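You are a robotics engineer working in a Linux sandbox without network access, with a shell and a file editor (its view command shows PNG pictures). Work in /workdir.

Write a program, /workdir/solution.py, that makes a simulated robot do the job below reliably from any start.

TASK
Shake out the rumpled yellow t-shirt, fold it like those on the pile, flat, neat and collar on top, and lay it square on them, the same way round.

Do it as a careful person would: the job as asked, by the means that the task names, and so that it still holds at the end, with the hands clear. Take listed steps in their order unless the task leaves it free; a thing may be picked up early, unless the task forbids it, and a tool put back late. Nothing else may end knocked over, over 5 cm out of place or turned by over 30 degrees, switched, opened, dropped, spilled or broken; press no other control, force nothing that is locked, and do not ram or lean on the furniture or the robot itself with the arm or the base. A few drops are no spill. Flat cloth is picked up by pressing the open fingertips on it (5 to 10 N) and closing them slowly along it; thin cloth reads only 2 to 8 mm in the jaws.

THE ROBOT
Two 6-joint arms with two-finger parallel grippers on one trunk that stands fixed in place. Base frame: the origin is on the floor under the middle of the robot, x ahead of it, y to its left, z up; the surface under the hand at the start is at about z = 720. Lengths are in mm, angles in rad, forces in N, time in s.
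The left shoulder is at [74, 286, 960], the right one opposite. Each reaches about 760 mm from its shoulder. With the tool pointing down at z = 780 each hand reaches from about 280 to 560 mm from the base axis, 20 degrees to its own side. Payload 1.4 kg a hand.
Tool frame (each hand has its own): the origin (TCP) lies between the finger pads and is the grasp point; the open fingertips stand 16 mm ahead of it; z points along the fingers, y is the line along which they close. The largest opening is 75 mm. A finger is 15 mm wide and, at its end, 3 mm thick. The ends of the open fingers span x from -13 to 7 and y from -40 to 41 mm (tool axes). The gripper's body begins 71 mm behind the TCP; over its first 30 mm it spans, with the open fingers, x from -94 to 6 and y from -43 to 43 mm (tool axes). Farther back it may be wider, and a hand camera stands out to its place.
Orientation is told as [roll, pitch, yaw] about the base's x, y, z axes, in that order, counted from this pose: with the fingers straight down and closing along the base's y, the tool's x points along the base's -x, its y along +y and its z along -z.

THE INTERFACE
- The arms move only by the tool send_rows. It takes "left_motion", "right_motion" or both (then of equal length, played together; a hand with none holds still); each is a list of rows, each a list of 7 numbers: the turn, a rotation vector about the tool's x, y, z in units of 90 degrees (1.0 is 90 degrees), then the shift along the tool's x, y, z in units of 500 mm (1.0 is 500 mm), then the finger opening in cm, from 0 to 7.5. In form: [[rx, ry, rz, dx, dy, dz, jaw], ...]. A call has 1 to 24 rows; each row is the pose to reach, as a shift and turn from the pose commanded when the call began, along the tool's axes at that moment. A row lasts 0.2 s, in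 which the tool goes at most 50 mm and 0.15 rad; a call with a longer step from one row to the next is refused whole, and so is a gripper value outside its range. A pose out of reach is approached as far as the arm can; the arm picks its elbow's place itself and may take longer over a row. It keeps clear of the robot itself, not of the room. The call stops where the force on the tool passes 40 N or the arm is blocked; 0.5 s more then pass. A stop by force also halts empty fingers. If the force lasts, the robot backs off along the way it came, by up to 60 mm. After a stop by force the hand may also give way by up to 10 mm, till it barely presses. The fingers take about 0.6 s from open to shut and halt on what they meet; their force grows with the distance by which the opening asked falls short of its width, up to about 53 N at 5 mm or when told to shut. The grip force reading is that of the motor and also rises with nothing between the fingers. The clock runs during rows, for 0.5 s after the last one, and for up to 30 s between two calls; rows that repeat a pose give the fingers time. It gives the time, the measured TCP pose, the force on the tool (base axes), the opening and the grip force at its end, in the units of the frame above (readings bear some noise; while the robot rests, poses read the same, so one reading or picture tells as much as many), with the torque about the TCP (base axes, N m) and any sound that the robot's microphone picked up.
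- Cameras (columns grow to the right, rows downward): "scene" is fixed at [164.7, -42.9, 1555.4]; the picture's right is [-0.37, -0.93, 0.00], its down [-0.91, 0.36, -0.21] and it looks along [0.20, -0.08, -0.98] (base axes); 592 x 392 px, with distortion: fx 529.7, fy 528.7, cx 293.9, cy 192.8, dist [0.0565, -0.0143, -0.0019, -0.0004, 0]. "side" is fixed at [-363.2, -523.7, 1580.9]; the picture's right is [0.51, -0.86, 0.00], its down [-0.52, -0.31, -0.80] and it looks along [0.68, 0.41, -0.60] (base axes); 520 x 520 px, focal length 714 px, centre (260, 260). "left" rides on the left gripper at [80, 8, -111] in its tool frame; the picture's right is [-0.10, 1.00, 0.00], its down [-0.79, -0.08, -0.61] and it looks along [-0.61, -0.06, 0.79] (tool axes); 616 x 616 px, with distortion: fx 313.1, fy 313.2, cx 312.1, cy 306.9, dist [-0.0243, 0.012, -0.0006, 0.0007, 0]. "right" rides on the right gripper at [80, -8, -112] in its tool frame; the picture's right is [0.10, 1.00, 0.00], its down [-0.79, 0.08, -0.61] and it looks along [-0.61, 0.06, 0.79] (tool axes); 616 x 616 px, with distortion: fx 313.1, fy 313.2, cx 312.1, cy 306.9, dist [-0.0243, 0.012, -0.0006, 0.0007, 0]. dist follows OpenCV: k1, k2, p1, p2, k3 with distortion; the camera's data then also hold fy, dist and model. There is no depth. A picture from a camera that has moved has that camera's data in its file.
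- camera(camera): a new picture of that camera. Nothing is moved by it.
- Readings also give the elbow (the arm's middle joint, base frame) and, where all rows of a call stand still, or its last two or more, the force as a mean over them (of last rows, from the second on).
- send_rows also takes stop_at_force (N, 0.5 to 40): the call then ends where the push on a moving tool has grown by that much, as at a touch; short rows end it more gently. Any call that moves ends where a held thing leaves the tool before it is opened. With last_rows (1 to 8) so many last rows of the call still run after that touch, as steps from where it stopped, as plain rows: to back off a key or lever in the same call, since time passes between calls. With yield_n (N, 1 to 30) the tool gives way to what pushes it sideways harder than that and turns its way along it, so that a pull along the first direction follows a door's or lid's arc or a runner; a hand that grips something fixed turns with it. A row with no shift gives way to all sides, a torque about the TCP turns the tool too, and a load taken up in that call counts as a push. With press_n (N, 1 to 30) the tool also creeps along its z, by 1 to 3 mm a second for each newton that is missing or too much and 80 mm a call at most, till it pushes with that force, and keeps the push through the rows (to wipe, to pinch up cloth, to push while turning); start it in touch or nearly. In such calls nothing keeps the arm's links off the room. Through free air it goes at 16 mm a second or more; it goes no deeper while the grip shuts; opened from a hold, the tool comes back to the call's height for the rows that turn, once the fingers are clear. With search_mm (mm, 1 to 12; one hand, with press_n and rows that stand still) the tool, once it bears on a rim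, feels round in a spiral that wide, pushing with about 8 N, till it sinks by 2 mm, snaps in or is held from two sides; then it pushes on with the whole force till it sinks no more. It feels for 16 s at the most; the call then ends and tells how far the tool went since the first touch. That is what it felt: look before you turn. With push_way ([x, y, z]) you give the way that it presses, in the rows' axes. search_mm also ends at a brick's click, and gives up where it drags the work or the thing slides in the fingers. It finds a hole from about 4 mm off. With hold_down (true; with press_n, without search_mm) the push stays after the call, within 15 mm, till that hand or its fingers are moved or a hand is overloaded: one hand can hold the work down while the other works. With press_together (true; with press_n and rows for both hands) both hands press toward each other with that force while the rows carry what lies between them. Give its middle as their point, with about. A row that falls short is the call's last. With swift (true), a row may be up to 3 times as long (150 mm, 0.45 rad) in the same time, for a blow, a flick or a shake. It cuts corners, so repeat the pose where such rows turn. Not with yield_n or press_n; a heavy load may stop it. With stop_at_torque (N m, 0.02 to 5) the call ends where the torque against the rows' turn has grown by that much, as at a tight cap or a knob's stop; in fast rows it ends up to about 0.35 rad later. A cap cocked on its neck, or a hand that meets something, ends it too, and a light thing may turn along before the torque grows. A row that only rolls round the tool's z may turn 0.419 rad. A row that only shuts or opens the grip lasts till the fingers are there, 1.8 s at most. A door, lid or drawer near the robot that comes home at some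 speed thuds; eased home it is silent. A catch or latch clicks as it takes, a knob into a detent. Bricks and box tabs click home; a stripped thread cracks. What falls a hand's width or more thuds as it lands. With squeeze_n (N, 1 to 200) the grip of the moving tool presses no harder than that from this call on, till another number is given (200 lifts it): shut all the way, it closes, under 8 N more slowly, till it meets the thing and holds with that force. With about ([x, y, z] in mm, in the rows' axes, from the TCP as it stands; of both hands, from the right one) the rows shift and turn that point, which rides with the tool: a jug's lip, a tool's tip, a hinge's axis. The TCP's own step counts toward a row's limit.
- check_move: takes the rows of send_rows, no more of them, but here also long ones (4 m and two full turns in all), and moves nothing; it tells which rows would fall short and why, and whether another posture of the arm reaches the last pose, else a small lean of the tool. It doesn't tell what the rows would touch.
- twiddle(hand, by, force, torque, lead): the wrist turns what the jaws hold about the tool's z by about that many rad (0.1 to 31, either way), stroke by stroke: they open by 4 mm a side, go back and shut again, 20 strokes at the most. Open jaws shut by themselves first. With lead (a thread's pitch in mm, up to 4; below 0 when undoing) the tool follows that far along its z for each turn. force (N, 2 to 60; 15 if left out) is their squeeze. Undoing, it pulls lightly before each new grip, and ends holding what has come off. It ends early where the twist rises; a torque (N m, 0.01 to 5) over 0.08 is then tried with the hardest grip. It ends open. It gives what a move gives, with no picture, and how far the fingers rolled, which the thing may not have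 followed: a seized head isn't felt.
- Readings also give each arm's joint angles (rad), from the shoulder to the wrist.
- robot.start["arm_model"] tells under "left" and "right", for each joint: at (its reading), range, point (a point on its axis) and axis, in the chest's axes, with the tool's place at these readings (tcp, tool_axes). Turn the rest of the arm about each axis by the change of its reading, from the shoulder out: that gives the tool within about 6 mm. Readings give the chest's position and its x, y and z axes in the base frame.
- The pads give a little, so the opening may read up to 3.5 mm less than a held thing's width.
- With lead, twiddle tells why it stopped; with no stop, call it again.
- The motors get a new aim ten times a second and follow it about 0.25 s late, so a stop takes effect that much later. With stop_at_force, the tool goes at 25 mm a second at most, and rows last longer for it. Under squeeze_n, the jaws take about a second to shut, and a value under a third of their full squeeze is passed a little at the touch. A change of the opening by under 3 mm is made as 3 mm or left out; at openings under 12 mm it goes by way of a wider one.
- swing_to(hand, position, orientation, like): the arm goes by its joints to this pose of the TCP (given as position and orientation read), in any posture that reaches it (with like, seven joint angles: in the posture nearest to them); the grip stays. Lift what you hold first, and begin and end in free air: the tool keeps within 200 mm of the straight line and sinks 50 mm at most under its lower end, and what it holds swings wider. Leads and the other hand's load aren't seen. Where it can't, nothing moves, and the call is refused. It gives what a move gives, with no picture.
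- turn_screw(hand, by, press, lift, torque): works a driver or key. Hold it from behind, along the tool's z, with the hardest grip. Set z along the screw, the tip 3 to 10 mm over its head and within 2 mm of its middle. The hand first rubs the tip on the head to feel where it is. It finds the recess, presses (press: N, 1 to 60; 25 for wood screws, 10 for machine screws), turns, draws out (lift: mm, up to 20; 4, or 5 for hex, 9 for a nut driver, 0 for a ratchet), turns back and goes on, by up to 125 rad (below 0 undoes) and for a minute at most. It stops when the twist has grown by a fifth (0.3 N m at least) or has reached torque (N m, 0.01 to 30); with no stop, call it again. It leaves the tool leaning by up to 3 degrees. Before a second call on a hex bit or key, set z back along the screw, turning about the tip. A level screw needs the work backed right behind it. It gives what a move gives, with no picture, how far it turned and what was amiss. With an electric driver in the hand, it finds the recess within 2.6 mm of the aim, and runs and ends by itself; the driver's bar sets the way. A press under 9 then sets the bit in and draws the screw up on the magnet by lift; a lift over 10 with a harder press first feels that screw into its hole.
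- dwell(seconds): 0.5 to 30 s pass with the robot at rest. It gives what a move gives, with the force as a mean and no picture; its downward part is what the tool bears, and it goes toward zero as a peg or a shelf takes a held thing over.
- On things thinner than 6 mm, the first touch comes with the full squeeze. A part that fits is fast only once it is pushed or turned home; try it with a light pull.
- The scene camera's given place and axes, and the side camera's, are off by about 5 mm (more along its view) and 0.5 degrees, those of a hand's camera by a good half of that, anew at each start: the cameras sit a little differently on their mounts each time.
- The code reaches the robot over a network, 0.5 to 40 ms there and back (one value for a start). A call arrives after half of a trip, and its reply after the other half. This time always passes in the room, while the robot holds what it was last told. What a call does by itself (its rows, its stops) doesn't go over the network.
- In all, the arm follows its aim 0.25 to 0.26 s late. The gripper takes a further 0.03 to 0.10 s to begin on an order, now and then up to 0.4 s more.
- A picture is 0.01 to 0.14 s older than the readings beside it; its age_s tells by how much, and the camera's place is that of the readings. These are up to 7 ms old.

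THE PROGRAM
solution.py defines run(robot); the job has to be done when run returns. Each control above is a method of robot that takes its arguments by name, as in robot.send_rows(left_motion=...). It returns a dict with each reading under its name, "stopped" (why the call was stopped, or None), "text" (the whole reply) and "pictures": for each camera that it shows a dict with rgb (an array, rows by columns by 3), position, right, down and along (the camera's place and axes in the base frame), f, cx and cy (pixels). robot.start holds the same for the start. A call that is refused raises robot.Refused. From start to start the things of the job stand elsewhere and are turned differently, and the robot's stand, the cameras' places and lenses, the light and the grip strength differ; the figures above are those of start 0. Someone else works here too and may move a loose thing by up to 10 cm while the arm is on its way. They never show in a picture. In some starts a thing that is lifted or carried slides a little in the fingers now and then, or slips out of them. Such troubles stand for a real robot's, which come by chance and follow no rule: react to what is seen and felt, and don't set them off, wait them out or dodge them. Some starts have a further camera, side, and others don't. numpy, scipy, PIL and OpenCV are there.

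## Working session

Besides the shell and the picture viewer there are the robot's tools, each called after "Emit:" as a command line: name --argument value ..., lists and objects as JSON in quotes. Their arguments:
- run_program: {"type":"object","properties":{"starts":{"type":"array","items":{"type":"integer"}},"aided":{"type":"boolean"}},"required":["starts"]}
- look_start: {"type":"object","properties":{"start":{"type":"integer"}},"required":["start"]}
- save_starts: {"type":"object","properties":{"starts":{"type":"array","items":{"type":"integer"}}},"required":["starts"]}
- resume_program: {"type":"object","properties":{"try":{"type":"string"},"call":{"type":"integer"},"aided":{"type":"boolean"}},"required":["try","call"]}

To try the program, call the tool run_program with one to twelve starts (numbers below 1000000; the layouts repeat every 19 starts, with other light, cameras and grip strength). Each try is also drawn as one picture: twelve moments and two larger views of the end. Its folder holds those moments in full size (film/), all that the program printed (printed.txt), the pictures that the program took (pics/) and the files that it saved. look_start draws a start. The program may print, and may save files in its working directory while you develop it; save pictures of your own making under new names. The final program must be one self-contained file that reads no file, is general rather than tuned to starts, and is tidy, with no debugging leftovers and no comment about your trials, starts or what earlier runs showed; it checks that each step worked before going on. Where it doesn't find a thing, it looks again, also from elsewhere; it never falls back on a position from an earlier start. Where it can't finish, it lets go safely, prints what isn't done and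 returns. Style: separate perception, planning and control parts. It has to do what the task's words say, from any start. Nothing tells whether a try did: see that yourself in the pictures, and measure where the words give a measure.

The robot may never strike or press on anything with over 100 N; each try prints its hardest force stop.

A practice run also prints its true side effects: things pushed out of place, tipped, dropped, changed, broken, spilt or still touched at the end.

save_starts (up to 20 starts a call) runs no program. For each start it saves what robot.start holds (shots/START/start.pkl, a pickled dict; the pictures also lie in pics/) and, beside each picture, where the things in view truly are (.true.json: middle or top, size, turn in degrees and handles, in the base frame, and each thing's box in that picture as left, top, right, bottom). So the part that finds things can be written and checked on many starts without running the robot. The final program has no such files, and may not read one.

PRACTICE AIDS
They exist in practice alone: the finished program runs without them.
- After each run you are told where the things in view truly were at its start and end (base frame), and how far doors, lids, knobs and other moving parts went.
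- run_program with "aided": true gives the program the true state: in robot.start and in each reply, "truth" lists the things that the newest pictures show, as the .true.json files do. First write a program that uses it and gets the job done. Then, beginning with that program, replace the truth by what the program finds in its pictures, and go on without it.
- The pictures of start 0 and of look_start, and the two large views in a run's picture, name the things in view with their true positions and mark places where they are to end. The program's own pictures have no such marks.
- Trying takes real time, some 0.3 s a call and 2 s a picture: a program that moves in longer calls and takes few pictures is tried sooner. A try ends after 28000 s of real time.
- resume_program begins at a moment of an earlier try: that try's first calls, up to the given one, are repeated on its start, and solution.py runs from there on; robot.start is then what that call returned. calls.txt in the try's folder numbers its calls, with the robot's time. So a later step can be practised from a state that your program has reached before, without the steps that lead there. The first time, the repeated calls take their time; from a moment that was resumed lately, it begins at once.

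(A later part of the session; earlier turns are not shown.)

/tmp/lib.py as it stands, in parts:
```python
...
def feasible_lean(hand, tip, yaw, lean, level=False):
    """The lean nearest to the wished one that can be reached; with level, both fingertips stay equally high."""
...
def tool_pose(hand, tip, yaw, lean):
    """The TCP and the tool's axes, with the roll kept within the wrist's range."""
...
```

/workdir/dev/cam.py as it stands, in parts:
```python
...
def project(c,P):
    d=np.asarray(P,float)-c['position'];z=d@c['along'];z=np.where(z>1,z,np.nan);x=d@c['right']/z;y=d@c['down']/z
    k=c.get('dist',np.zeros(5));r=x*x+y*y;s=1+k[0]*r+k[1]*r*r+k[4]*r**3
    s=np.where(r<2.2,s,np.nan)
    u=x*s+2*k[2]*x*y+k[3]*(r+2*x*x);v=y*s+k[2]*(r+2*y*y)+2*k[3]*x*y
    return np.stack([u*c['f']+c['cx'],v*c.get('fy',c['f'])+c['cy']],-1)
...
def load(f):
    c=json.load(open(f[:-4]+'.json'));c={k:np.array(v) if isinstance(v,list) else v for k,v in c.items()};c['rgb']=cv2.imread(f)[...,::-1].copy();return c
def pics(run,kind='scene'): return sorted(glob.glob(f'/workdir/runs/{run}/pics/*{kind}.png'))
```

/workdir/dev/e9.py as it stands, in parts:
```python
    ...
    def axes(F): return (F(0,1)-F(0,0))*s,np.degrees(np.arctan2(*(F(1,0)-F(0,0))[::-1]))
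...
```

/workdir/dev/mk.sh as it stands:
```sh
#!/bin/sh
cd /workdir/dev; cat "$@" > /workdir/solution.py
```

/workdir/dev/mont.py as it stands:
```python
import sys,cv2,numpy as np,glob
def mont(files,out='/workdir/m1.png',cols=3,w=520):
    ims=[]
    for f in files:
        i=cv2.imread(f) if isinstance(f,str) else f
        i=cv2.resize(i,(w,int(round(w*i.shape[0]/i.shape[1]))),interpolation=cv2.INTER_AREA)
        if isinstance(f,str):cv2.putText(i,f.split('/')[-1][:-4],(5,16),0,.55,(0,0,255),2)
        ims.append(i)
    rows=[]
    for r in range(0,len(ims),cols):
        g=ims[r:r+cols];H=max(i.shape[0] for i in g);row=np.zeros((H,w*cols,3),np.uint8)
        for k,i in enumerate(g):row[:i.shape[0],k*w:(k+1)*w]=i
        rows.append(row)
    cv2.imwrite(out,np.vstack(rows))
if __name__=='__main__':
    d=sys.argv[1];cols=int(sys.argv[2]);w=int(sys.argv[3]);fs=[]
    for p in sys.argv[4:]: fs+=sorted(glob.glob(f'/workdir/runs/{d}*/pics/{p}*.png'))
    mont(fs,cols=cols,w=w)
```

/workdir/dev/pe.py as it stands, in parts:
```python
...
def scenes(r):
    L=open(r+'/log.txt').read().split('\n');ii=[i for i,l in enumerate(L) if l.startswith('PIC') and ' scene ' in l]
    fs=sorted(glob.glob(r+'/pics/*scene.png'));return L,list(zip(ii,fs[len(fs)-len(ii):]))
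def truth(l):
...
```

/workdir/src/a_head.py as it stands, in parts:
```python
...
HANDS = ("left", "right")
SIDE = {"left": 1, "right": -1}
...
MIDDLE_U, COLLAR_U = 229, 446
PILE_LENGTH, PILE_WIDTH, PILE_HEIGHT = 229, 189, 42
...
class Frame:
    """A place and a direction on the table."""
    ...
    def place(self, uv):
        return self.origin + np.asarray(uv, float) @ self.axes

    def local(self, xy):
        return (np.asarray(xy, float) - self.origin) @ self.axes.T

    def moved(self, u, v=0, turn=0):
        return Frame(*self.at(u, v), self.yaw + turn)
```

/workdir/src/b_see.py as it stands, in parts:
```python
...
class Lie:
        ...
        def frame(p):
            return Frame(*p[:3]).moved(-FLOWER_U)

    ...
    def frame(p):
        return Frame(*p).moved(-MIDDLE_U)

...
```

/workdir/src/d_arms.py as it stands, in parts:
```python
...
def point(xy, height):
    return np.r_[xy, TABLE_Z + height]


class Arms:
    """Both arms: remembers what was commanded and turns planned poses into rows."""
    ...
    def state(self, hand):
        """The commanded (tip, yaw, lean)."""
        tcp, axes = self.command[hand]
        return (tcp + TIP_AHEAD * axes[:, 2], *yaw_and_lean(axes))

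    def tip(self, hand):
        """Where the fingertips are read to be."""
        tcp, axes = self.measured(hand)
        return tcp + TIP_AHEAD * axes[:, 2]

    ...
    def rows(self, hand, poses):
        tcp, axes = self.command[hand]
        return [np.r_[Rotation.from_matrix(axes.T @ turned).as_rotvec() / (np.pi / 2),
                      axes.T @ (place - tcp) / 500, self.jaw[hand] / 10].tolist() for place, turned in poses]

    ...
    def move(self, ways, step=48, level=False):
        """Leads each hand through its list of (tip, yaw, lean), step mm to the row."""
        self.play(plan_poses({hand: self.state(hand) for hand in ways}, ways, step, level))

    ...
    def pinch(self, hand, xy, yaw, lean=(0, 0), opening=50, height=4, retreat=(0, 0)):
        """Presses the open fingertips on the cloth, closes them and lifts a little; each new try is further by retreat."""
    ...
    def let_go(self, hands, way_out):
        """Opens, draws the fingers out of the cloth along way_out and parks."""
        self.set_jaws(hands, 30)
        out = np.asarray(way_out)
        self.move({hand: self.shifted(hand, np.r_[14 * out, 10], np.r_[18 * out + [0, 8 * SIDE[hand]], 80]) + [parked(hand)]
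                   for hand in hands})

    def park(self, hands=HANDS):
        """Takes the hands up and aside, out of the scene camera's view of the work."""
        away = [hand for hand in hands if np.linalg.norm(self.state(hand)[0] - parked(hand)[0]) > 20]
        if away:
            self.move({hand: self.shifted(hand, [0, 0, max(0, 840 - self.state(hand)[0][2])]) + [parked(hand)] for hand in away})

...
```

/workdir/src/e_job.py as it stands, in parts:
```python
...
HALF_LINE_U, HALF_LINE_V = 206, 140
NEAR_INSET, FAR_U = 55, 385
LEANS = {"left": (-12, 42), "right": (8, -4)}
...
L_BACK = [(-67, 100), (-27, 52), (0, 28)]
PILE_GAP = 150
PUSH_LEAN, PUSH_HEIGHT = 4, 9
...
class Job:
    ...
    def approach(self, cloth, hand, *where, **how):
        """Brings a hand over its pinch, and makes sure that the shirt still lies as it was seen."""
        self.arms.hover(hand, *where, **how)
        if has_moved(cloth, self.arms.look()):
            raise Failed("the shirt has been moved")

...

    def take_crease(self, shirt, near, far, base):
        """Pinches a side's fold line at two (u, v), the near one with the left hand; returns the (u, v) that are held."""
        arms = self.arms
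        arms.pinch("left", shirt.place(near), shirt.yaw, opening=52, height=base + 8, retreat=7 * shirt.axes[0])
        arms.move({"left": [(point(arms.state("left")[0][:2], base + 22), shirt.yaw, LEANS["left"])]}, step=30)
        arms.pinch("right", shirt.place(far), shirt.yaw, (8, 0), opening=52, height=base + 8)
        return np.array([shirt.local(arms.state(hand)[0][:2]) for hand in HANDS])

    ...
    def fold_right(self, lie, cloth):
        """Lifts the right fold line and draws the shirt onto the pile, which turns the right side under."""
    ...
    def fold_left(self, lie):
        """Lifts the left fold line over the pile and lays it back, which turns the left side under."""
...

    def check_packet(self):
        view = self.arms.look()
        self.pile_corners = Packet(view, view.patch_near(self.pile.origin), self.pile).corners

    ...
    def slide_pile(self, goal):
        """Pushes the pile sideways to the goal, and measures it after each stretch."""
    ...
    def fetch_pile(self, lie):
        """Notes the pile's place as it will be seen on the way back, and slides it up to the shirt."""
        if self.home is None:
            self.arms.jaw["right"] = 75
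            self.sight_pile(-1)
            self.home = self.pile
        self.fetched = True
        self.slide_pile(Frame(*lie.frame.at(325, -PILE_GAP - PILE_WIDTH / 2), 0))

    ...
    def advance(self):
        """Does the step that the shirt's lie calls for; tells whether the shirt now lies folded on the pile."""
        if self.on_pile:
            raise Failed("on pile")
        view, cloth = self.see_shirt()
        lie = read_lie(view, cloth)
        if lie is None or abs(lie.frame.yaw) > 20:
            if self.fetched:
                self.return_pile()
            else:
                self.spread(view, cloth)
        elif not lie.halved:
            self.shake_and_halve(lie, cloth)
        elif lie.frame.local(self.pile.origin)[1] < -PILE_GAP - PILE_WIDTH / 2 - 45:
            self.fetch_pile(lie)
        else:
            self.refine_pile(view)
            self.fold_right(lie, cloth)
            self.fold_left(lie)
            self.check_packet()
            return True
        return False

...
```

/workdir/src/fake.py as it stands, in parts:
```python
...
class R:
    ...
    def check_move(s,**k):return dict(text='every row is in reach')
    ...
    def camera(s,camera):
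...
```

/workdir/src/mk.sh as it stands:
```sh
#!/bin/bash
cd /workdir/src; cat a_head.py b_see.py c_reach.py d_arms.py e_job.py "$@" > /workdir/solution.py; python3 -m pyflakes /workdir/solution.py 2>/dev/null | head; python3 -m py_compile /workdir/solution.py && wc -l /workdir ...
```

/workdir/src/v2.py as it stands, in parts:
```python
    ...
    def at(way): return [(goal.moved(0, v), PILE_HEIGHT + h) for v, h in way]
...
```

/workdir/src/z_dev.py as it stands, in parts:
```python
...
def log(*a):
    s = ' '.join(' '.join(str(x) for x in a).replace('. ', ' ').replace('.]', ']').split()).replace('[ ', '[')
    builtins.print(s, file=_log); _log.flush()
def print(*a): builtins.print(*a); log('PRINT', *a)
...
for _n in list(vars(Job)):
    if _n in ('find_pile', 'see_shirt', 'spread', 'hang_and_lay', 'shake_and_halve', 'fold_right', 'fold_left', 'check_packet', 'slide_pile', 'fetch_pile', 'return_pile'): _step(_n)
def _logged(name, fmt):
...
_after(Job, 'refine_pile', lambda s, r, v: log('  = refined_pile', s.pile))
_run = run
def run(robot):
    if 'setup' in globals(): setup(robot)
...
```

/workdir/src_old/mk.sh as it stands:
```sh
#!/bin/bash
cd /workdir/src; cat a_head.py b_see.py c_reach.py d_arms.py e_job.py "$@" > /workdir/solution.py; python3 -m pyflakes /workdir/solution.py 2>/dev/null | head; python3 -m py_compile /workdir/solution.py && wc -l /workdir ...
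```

View /workdir/m1.png

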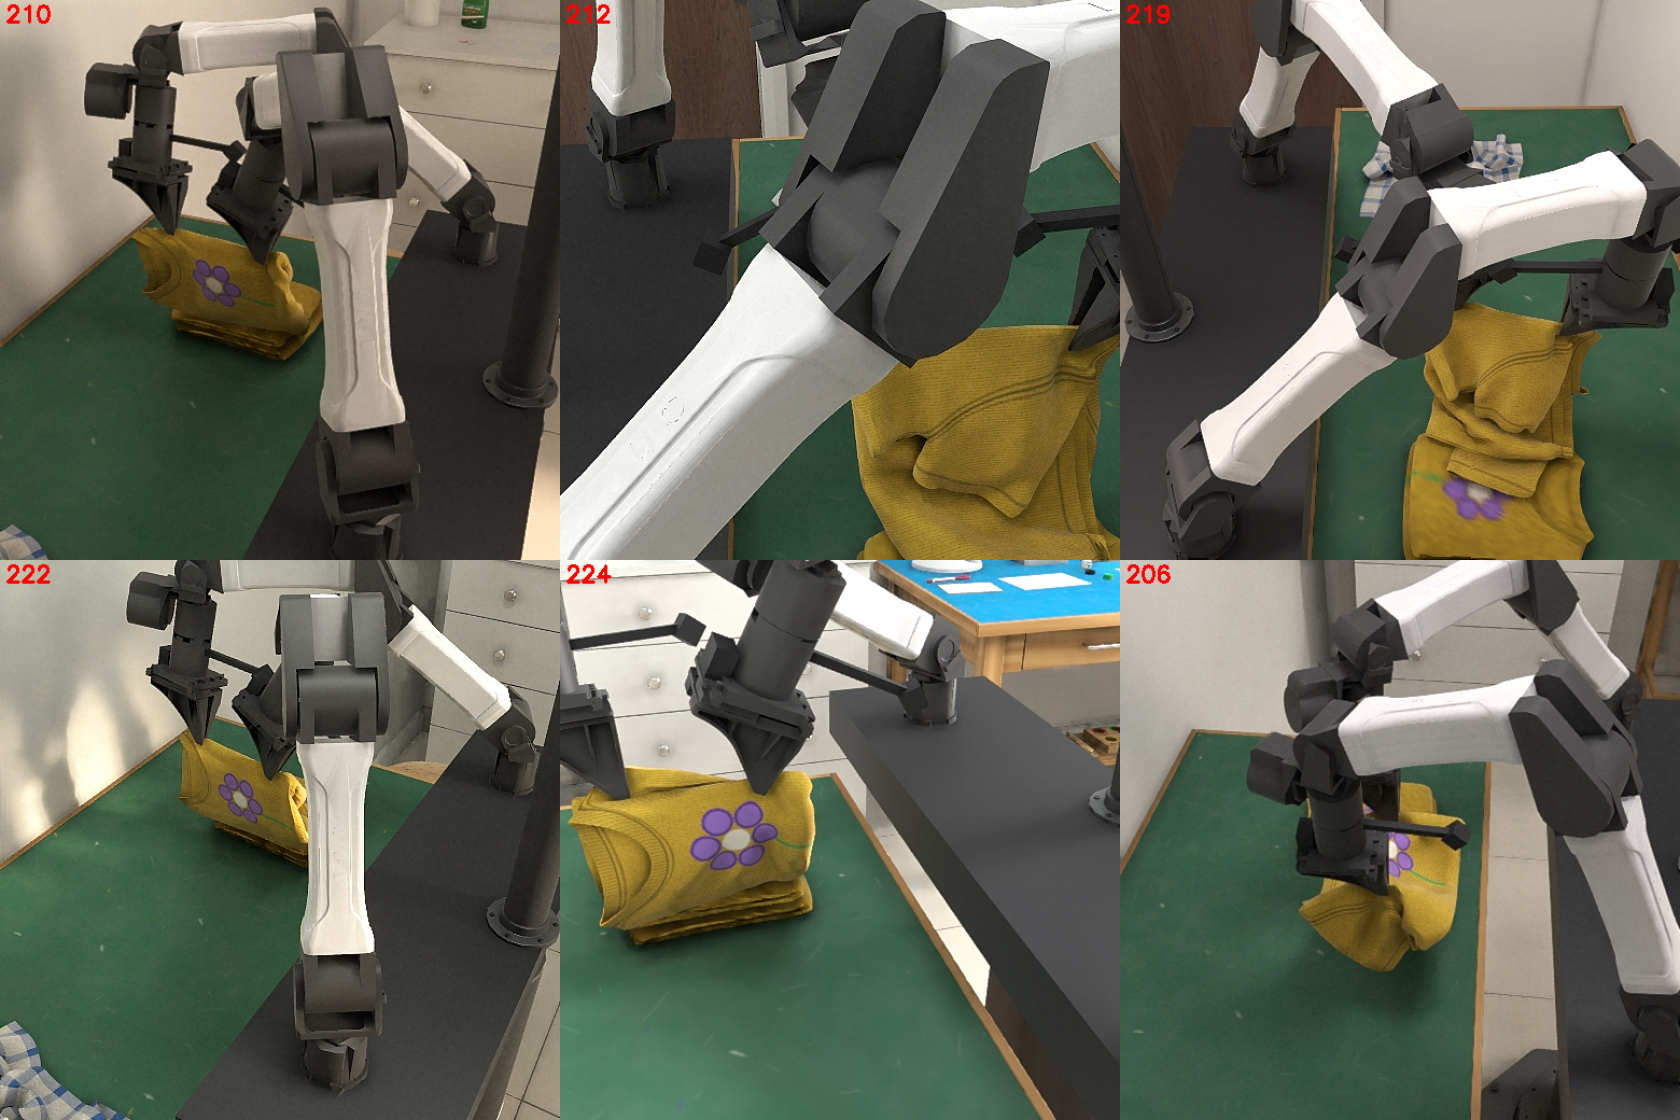

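```bash
cd /workdir/dev; cat > pk.py <<'EOF'
import glob,re,sys
from cam import *
from mont import mont
# pk.py run cols w [all] : packets drawn in the true pile's frame (top shirt), ticks each 25 mm
ims=[];w=int(sys.argv[3])
for r in sorted(glob.glob('/workdir/runs/'+sys.argv[1]),key=lambda r:(r.split('_start')[0],int(r.split('start')[-1]))):
    L=open(r+'/log.txt').read().split('\n');ii=[i for i,l in enumerate(L) if l.startswith('PIC') and ' scene ' in l]
    fs=sorted(glob.glob(r+'/pics/*scene.png'));fs=fs[len(fs)-len(ii):];name=r.split('start')[-1]
    tag=re.search(r"'TAG': '(\w+)'",L[0]);tag=tag[1] if tag else ''
    for i,f in zip(ii,fs):
        if 'check_packet' not in L[i] and not('end' in sys.argv and ' end ' in L[i]): continue
        m=re.search(r'\[\[(\d+),(-?\d+),751\],(-?\d+)\]',L[i])
        if not m: continue
        x,y,a=map(float,m.groups());a=np.radians(a+90);k=w/300;c=load(f)
        U,V=np.meshgrid(150-np.arange(w)/k,150-np.arange(w)/k,indexing='ij')
        P=np.stack([x+U*np.cos(a)-V*np.sin(a),y+U*np.sin(a)+V*np.cos(a),U*0+778],-1)
        uv=np.nan_to_num(project(c,P),nan=-10).astype(np.float32)
        im=cv2.remap(np.ascontiguousarray(c['rgb'][...,::-1]),uv[...,0],uv[...,1],cv2.INTER_CUBIC)
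        cv2.rectangle(im,(int((150-94.5)*k),int((150-114.5)*k)),(int((150+94.5)*k),int((150+114.5)*k)),(255,255,255),1)
        for t in range(25,300,25): cv2.line(im,(int(t*k),0),(int(t*k),5),(255,255,255));cv2.line(im,(0,int(t*k)),(5,int(t*k)),(255,255,255))
        cv2.putText(im,name+' '+tag,(8,w-6),0,.5,(255,255,255),1);ims.append(im)
mont(ims,cols=int(sys.argv[2]),w=w)
EOF
python3 pk.py '026_start2[12]*' 5 360
cd /workdir/src; cat > x4.py <<'EOF'
def _run(robot):
    arms = Arms(robot); arms.park()
    def ok(L, R):
        m = {}; ls = []
        for h, (t, y, l) in (('left', L), ('right', R)):
            t = np.array(t, float); l = feasible_lean(h, t, y, l); ls.append(l); m[h + '_motion'] = arms.rows(h, [tool_pose(h, t + [0, 150 * SIDE[h], 0], y, feasible_lean(h, t + [0, 150 * SIDE[h], 0], y, l)), tool_pose(h, t, y, l)])
        tx = robot._r.check_move(**m)['text']
        return '.' if 'short' not in tx else 'X' if 'itself' in tx or 'other' in tx or 'robot' in tx else 'r', ls
    P = [(-20, 6), (-20, 135), (-20, 260), (-200, 340), (-240, 340), (-150, 240), (-70, 205), (-140, 185), (-190, 140), (-230, 95), (-275, 68)]
    for x0, span in ((305, 135), (305, 155), (335, 145)):
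      for ll, lr in [((0, 0), (0, -35)), ((0, 0), (0, -45)), ((-8, 0), (0, -35)), ((-8, 8), (0, -28)), ((-8, 15), (0, -25)), ((-15, 15), (0, -25)), ((-8, 25), (0, -15)), ((-12, 42), (0, 0))]:
        res = [ok(((x0, y, 720 + h), 0, ll), ((x0 + span, y, 720 + h), 0, lr)) for y, h in P]
        builtins.print(x0, span, ll, lr, ''.join(r[0] for r in res))
      builtins.print([feasible_lean('left', np.array([x0, y, 720. + h]), 0, (0, 0)).astype(int).tolist() for y, h in P])
      builtins.print([feasible_lean('right', np.array([x0 + span, y, 720. + h]), 0, (0, -35)).astype(int).tolist() for y, h in P])
EOF
./mk.sh z_dev.py x4.py
```

```text
977 /workdir/solution.pyTraceback (most recent call last):
  File "/workdir/dev/pk.py", line 22, in <module>
    mont(ims,cols=int(sys.argv[2]),w=w)
    ~~~~^^^^^^^^^^^^^^^^^^^^^^^^^^^^^^^
  File "/workdir/dev/mont.py", line 14, in mont
    cv2.imwrite(out,np.vstack(rows))
                    ~~~~~~~~~^^^^^^
    return _nx.concatenate(arrs, 0, dtype=dtype, casting=casting)
           ~~~~~~~~~~~~~~~^^^^^^^^^^^^^^^^^^^^^^^^^^^^^^^^^^^^^^^
ValueError: need at least one array to concatenate
```

View /workdir/m1.png

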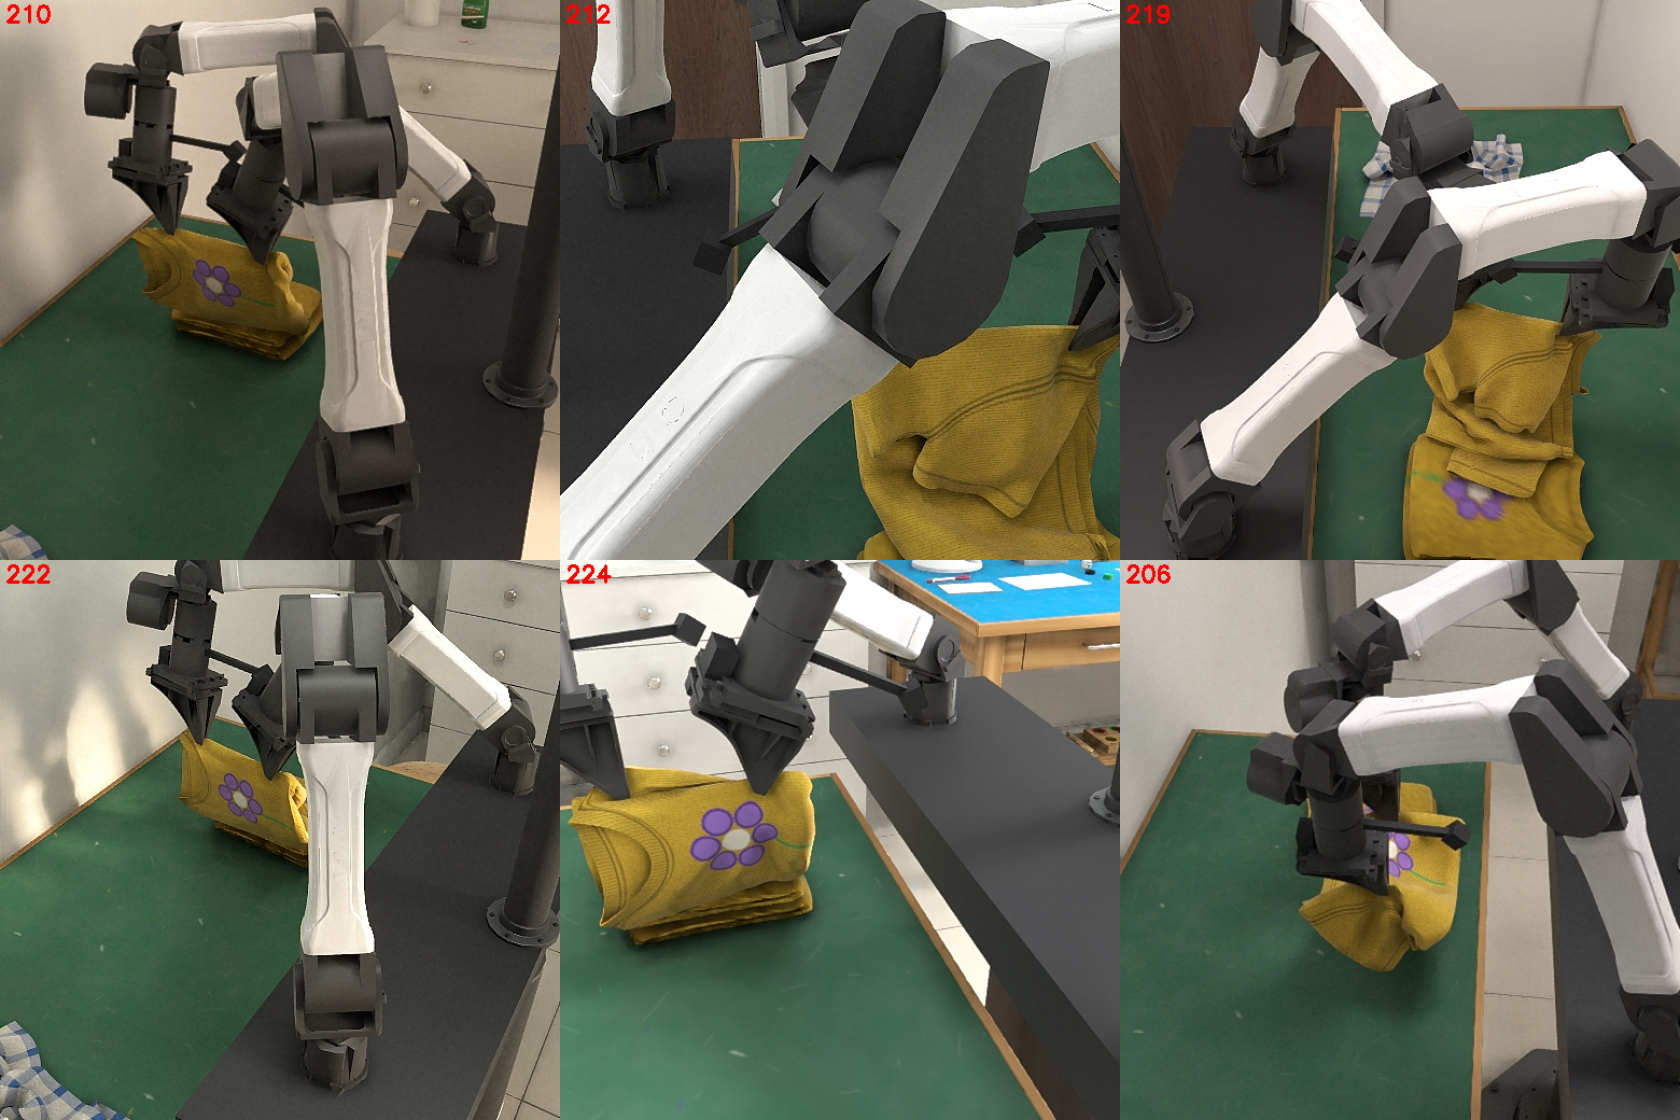

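Emit:
run_program --starts '[1]'

```text
start 1: the program ran to its end; ended at 11 s after 267 calls; force stops 0; side effects: none; picture: runs/027_start1/film.png
truly, at the start (base frame, mm): yellow t-shirt middle [421.0, 15.0, 722.0], its own corners (two of the hem, then the upper outer ends) [[183.0, 172.0, 722.0], [197.0, -161.0, 722.0], [546.0, -232.0, 722.0], [525.0, 272.0, 723.0]], the middle of its top edge [624.0, 23.0, 722.0], 100% lying open; folded yellow t-shirt middle [371.0, -388.0, 751.0], turned -89.0 degrees; checked tea towel middle [364.0, 460.0, 733.0], its own corners [[203.0, 354.0, 721.0], [487.0, 313.0, 721.0], [517.0, 566.0, 721.0], [240.0, 579.0, 721.0]], 48% lying open; folded yellow t-shirt middle [369.0, -385.0, 730.0], turned -91.0 degrees
truly, at the end (base frame, mm): yellow t-shirt middle [421.0, 15.0, 722.0], its own corners (two of the hem, then the upper outer ends) [[183.0, 172.0, 722.0], [197.0, -161.0, 722.0], [546.0, -232.0, 722.0], [525.0, 272.0, 723.0]], the middle of its top edge [624.0, 23.0, 722.0], 100% lying open; folded yellow t-shirt middle [371.0, -388.0, 751.0], turned -89.0 degrees; folded yellow t-shirt middle [369.0, -385.0, 730.0], turned -91.0 degrees; checked tea towel middle [364.0, 460.0, 733.0], its own corners [[203.0, 354.0, 721.0], [487.0, 313.0, 721.0], [517.0, 566.0, 721.0], [240.0, 579.0, 721.0]], 48% lying open
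305 135 (0, 0) (0, -35) ...........
305 135 (0, 0) (0, -45) ...........
305 135 (-8, 0) (0, -35) ...........
305 135 (-8, 8) (0, -28) ...........
305 135 (-8, 15) (0, -25) ...........
305 135 (-15, 15) (0, -25) ...........
305 135 (-8, 25) (0, -15) ...........
305 135 (-12, 42) (0, 0) ...........
[[0, 0], [0, 0], [-4, 4], [-18, 34], [-20, 40], [-10, 14], [-2, 2], [-6, 8], [-6, 14], [-10, 18], [-14, 24]]
[[0, -35], [0, -35], [0, -35], [-12, -35], [-16, -35], [0, -35], [0, -35], [0, -35], [0, -35], [0, -35], [0, -35]]
305 155 (0, 0) (0, -35) ...........
305 155 (0, 0) (0, -45) ...........
305 155 (-8, 0) (0, -35) ...........
305 155 (-8, 8) (0, -28) ...........
305 155 (-8, 15) (0, -25) ...........
305 155 (-15, 15) (0, -25) ...........
305 155 (-8, 25) (0, -15) ...........
305 155 (-12, 42) (0, 0) ...........
[[0, 0], [0, 0], [-4, 4], [-18, 34], [-20, 40], [-10, 14], [-2, 2], [-6, 8], [-6, 14], [-10, 18], [-14, 24]]
[[0, -35], [0, -35], [0, -35], [-14, -35], [-16, -39], [0, -35], [0, -35], [0, -35], [0, -35], [0, -35], [0, -35]]
335 145 (0, 0) (0, -35) ...........
335 145 (0, 0) (0, -45) ...........
335 145 (-8, 0) (0, -35) ...........
335 145 (-8, 8) (0, -28) ...........
335 145 (-8, 15) (0, -25) ...........
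335 145 (-15, 15) (0, -25) ...........
335 145 (-8, 25) (0, -15) ...........
335 145 (-12, 42) (0, 0) ...........
[[0, 0], [0, 0], [-4, 6], [-20, 36], [-28, 38], [-10, 18], [-2, 4], [-6, 12], [-10, 16], [-12, 20], [-14, 28]]
[[0, -35], [0, -35], [-4, -35], [-16, -35], [-18, -35], [0, -35], [0, -35], [0, -35], [0, -35], [0, -35], [0, -35]]
```

```bash
cd /workdir/runs; ls 026_start222 024_start191; ls 024_start191/pics | head -20; sed -n '/refined_pile/,$p' 022_start174/log.txt | head -3 | cut -c1-200; grep -h "^V" 022_*/log.txt | cut -c1-150; for s in 174 176 178 180 183 184; do sed -n '/has_moved/,$p' 022_start$s/log.txt | grep -e rose -e " mv " | tail -6 | cut -c1-170; echo; done
```

```text
024_start191:
calls.txt
film
film.png
log.txt
pics
printed.txt
solution.py

026_start222:
calls.txt
film
film.png
log.txt
pics
printed.txt
solution.py
000_left.json
000_left.png
000_right.json
000_right.png
000_scene.json
000_scene.png
000_side.json
000_side.png
003_right.json
003_right.png
004_scene.json
004_scene.png
006_scene.json
006_scene.png
024_scene.json
024_scene.png
026_right.json
026_right.png
029_right.json
029_right.png
V 173 None
V 174 {'ZFOLD': True}
V 175 None
V 176 {'ZFOLD': True}
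V 177 None
V 178 {'ZFOLD': True}
V 179 None
V 180 {'ZFOLD': True}
V 181 None
V 182 {'ZFOLD': True}
V 183 None
V 184 {'ZFOLD': True}
[45] t=78 rose |l [341 -23 734] y-0 l[-0 -0] d[0 -2 -2] F[0 -1 0] w7.0 19
[52] t=92 rose |r [469 -8 726] y-0 l[-3 0] d[0 10 -2] F[1 -0 1] w6.5 19
[53] t=96 mv |l [338 -256 1067] y0 l[-16 50] d[-1 3 -0] F[-1 2 -2] w6.5 17 |r [466 -253 1063] y0 l[-22 -4] d[-0 4 -4] F[1 0 1] w6.5 18
[55] t=99 mv |l [339 -83 929] y0 l[-12 42] d[2 1 -1] F[1 -1 0] w6.5 17 |r [466 -81 929] y0 l[-4 -8] d[1 2 -1] F[2 1 0] w6.5 19
[57] t=102 mv |l [342 -247 795] y0 l[-12 42] d[4 -0 7] F[-1 2 1] w6.5 17 |r [468 -239 789] y0 l[8 -4] d[2 6 1] F[3 0 -0] w6.5 19
[69] t=121 rose |r [417 -178 768] y95 l[-0 6] d[-2 4 -2] F[-0 -1 -0] w74.8 0

[51] t=87 rose |r [465 -10 731] y-2 l[-3 0] d[-1 4 -2] F[-2 -2 0] w6.5 37
[52] t=90 mv |l [345 -252 1064] y0 l[-16 50] d[1 3 -3] F[-2 4 -2] w6.8 16 |r [461 -250 1070] y0 l[-20 -12] d[2 4 3] F[2 -0 1] w6.5 37
[54] t=93 mv |l [345 -81 928] y0 l[-12 42] d[3 -1 -2] F[2 -2 0] w6.8 17 |r [458 -76 933] y0 l[-2 -10] d[-0 2 3] F[-4 -1 -2] w6.5 38
[56] t=96 mv |l [348 -244 794] y0 l[-12 42] d[5 -2 6] F[-1 3 0] w6.8 16 |r [459 -234 794] y0 l[8 -4] d[0 8 6] F[1 1 -0] w6.5 37
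[69] t=116 rose |r [402 -199 768] y95 l[-0 6] d[-1 6 -2] F[-1 -1 -1] w74.5 0
[78] t=126 rose |r [382 -321 771] y95 l[-0 6] d[-4 7 -2] F[-1 -0 -1] w74.5 0

[51] t=83 rose |r [472 -8 727] y1 l[-4 -0] d[1 3 -2] F[-2 -1 1] w7.2 22
[52] t=87 mv |l [349 -249 1064] y2 l[-16 50] d[1 5 -3] F[-1 4 -4] w6.3 33 |r [463 -250 1061] y2 l[-20 -14] d[0 -0 -6] F[-1 0 -2] w6.9 22
[54] t=90 mv |l [345 -78 929] y2 l[-12 42] d[3 1 -1] F[2 0 0] w6.3 33 |r [456 -76 930] y2 l[-2 -10] d[-1 -1 -0] F[-2 -0 -0] w6.9 22
[56] t=92 mv |l [353 -239 793] y2 l[-12 42] d[6 2 5] F[1 1 1] w6.3 33 |r [460 -234 789] y2 l[8 -4] d[-3 4 1] F[-2 0 -1] w6.9 22
[68] t=110 rose |r [411 -196 771] y97 l[-0 6] d[0 3 -2] F[2 1 -2] w75.0 0
[75] t=118 rose |r [412 -308 771] y97 l[-0 6] d[0 2 -2] F[-0 -1 -1] w75.0 0

[53] t=79 rose |r [471 -11 729] y1 l[-3 -0] d[2 1 -2] F[-1 -0 1] w4.8 52
[54] t=83 mv |l [333 -254 1065] y-1 l[-14 50] d[-0 4 -2] F[-3 3 -2] w4.2 52 |r [463 -265 1061] y-1 l[-20 -14] d[3 -3 -6] F[2 0 1] w4.8 52
[56] t=85 mv |l [338 -83 929] y-1 l[-12 42] d[1 0 -1] F[2 -1 0] w4.2 52 |r [465 -91 927] y-1 l[-2 -10] d[1 -5 -3] F[2 1 0] w4.8 52
[58] t=88 mv |l [336 -245 793] y-1 l[-12 42] d[3 1 5] F[-0 3 1] w4.2 52 |r [461 -250 789] y-1 l[8 -4] d[1 -1 1] F[-2 -1 0] w4.8 51
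[70] t=107 rose |r [406 -211 769] y96 l[-0 6] d[0 -3 -2] F[-2 -0 -0] w75.0 0
[78] t=116 rose |r [411 -319 770] y96 l[-0 6] d[2 -1 -2] F[2 1 -1] w75.0 0

[72] t=121 rose |l [356 -132 780] y-0 l[-10 0] d[-1 -4 -2] F[1 -2 0] w3.6 15
[79] t=135 rose |r [466 -131 771] y-0 l[8 0] d[-6 -0 -2] F[3 0 -0] w3.8 17
[80] t=137 mv |l [358 -246 905] y-0 l[-12 42] d[2 -1 -5] F[-3 5 -0] w3.6 15 |r [467 -245 904] y-0 l[2 -4] d[-4 1 -6] F[5 1 1] w3.8 17
[81] t=139 mv |l [348 -124 786] y-0 l[-12 42] d[1 -2 -4] F[2 -0 0] w3.6 15 |r [454 -126 790] y-0 l[8 -4] d[-8 -3 0] F[-1 -0 -0] w3.8 16
[93] t=157 rose |r [407 -212 769] y91 l[0 6] d[-6 -2 -2] F[0 -0 -0] w74.4 0
[100] t=165 rose |r [368 -328 777] y91 l[0 6] d[-5 -2 -2] F[0 0 -1] w74.4 0

[53] t=89 rose |r [468 -19 728] y-0 l[-2 0] d[0 2 -2] F[-3 -0 1] w4.7 58
[54] t=93 mv |l [329 -257 1066] y0 l[-16 50] d[-2 6 -1] F[2 -2 1] w4.8 58 |r [454 -266 1062] y0 l[-20 -10] d[-1 -4 -5] F[-1 -0 -0] w4.6 58
[56] t=96 mv |l [330 -85 928] y0 l[-12 42] d[-1 3 -2] F[1 -0 1] w4.8 58 |r [453 -90 930] y0 l[-2 -8] d[-2 -3 -0] F[-4 -1 -1] w4.6 58
[58] t=98 mv |l [332 -246 792] y0 l[-12 42] d[1 5 4] F[-2 2 1] w4.8 58 |r [454 -251 788] y0 l[8 -4] d[-1 -0 0] F[-2 0 0] w4.6 58
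[71] t=118 rose |r [406 -150 766] y99 l[-1 6] d[-4 -3 -2] F[0 0 -1] w74.8 0
[79] t=127 rose |r [411 -219 768] y99 l[-1 6] d[-3 -3 -2] F[-0 1 -1] w74.8 0
```

```bash
cd /workdir/src; cp e_job.py ../src_old/e_job_twostep.py; python3 - <<'EOF'
s=open('e_job.py').read()
a=s.index('NEAR_INSET, FAR_U'); b=s.index('PILE_GAP =')
s=s[:a]+'''NEAR_INSET, FAR_U = 50, 392
PINCH_V = {"left": -84, "right": -80}
OPENING = {"left": 52, "right": 50}
ORDER = ("right", "left")
ASIDE = {"left": (-12, 42), "right": (0, -40)}
TENSION = 14
SKEW = (16, -18)
END = (-80, -46)
RISE = [(10, 295), (-55, 305)]
DESCENT = [(-20, 250), (50, 185), (125, 160)]
RETURN = [(60, 145), (10, 100), (-32, 55)]
CARRY_LEANS = ((-4, 4), (0, -32))
END_LEANS = ((-12, 26), (4, -16))
'''+s[b:]
s=s.replace('PILE_GAP = 150','PILE_GAP = 165')
a=s.index('    def take_crease'); b=s.index('    def check_packet')
s=s[:a]+'''    def take_crease(self, lie, cloth):
        """Pinches the right fold line, its near end with the left hand; returns the (u, v) that each hand is to hold."""
        arms, shirt = self.arms, lie.frame
        spots = {"left": shirt.at(lie.near_edge + NEAR_INSET, PINCH_V["left"]), "right": shirt.at(FAR_U, PINCH_V["right"])}
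        first, second = ORDER
        self.approach(cloth, first, spots[first], shirt.yaw, opening=OPENING[first], height=8)
        arms.pinch(first, spots[first], shirt.yaw, opening=OPENING[first], height=8, retreat=7 * SIDE[first] * shirt.axes[0])
        arms.move({first: [(point(arms.state(first)[0][:2], 20), shirt.yaw, ASIDE[first])]}, step=30)
        arms.pinch(second, spots[second], shirt.yaw, opening=OPENING[second], height=8, retreat=7 * SIDE[second] * shirt.axes[0])
        return np.array([shirt.local(arms.tip(hand)[:2]) - (SIDE[hand] * TENSION / 2, 0) for hand in HANDS])

    def carry_crease(self, stages, step):
        """Moves the hands through stages of (frame, (u, v) of each hand, height, lean of each hand)."""
        self.arms.move({hand: [(point(frame.place(uv[i]), height), frame.yaw, leans[i]) for frame, uv, height, leans in stages]
                        for i, hand in enumerate(HANDS)}, step=step)

    def fold_sides(self, lie, cloth):
        """Lifts the shirt by its right fold line and lays it to and fro on the pile, which turns both sides under."""
        held, goal = self.take_crease(lie, cloth), self.pile.moved(-(lie.near_edge + COLLAR_U) / 2)
        self.on_pile = True

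        def over_pile(way, skew, leans):
            return [(goal, np.c_[held[:, 0], np.add(skew, v)], PILE_HEIGHT + height, leans) for v, height in way]

        self.carry_crease([(lie.frame, held + (0, 20), height, CARRY_LEANS) for height in (90, 230)] + over_pile(RISE, SKEW, CARRY_LEANS), 40)
        self.carry_crease(over_pile(DESCENT, SKEW, CARRY_LEANS), 30)
        self.peek()
        shift = np.subtract(END, np.mean(END))
        self.carry_crease(over_pile(RETURN[:1], 0.5 * np.array(SKEW), CARRY_LEANS) + over_pile(RETURN[1:2], 0.3 * shift, CARRY_LEANS)
                          + over_pile(RETURN[2:], 0.8 * shift, END_LEANS) + over_pile([(0, 26)], END, END_LEANS), 28)
        self.peek()
        for hand in ("right", "left"):
            self.arms.let_go([hand], -goal.axes[1])

    def peek(self):
        pass

'''+s[b:]
s=s.replace('''            self.fold_right(lie, cloth)
            self.fold_left(lie)
''','''            self.fold_sides(lie, cloth)
''')
s=s.replace("self.slide_pile(Frame(*lie.frame.at(325, -PILE_GAP - PILE_WIDTH / 2), 0))","self.slide_pile(Frame(np.clip(self.home.origin[0], 375, 400), lie.frame.at(325, -PILE_GAP - PILE_WIDTH / 2)[1], 0))")
open('e_job.py','w').write(s)
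s=open('z_dev.py').read()
s=s.replace("'fold_right', 'fold_left'","'fold_sides'")
s=s.replace("_run = run\n","""def _peek(s):
    if 'side' in s.arms.robot.start['pictures']: s.arms.robot.camera(camera='side')
Job.peek = _peek
_run = run
""")
open('z_dev.py','w').write(s)
EOF
cat > v1.py <<'EOF'

def setup(robot):
    import os
    s = int(os.getcwd().split('_start')[-1])
    globals().update(VARS.get(s, {})); log('V', s, VARS.get(s))
Job.return_pile = lambda s: None
F1 = dict(TAG='F1')
N1 = dict(TAG='N1', ORDER=('left', 'right'))
F2 = dict(TAG='F2', FAR_U=413, END=(-80, -62), OPENING={'left': 52, 'right': 44})
VARS = {**{s: F1 for s in (229, 231, 241, 244)}, **{s: N1 for s in (234, 238, 243, 245)}, **{s: F2 for s in (230, 232, 248, 260)}, 1: globals()[__import__('os').environ.get('V', 'F1')]}
EOF
./mk.sh z_dev.py v1.py; for v in F1 N1 F2; do V=$v python3 fake.py "((190,-10,-2),(371,-388,0))" 2>&1 | tail -4; done
```

```text
973 /workdir/solution.py
F(371,-188,0.0) 85.30000000000001
F(371,-188,0.0) 85.90000000000002
F(371,-188,0.0) 85.30000000000001
```

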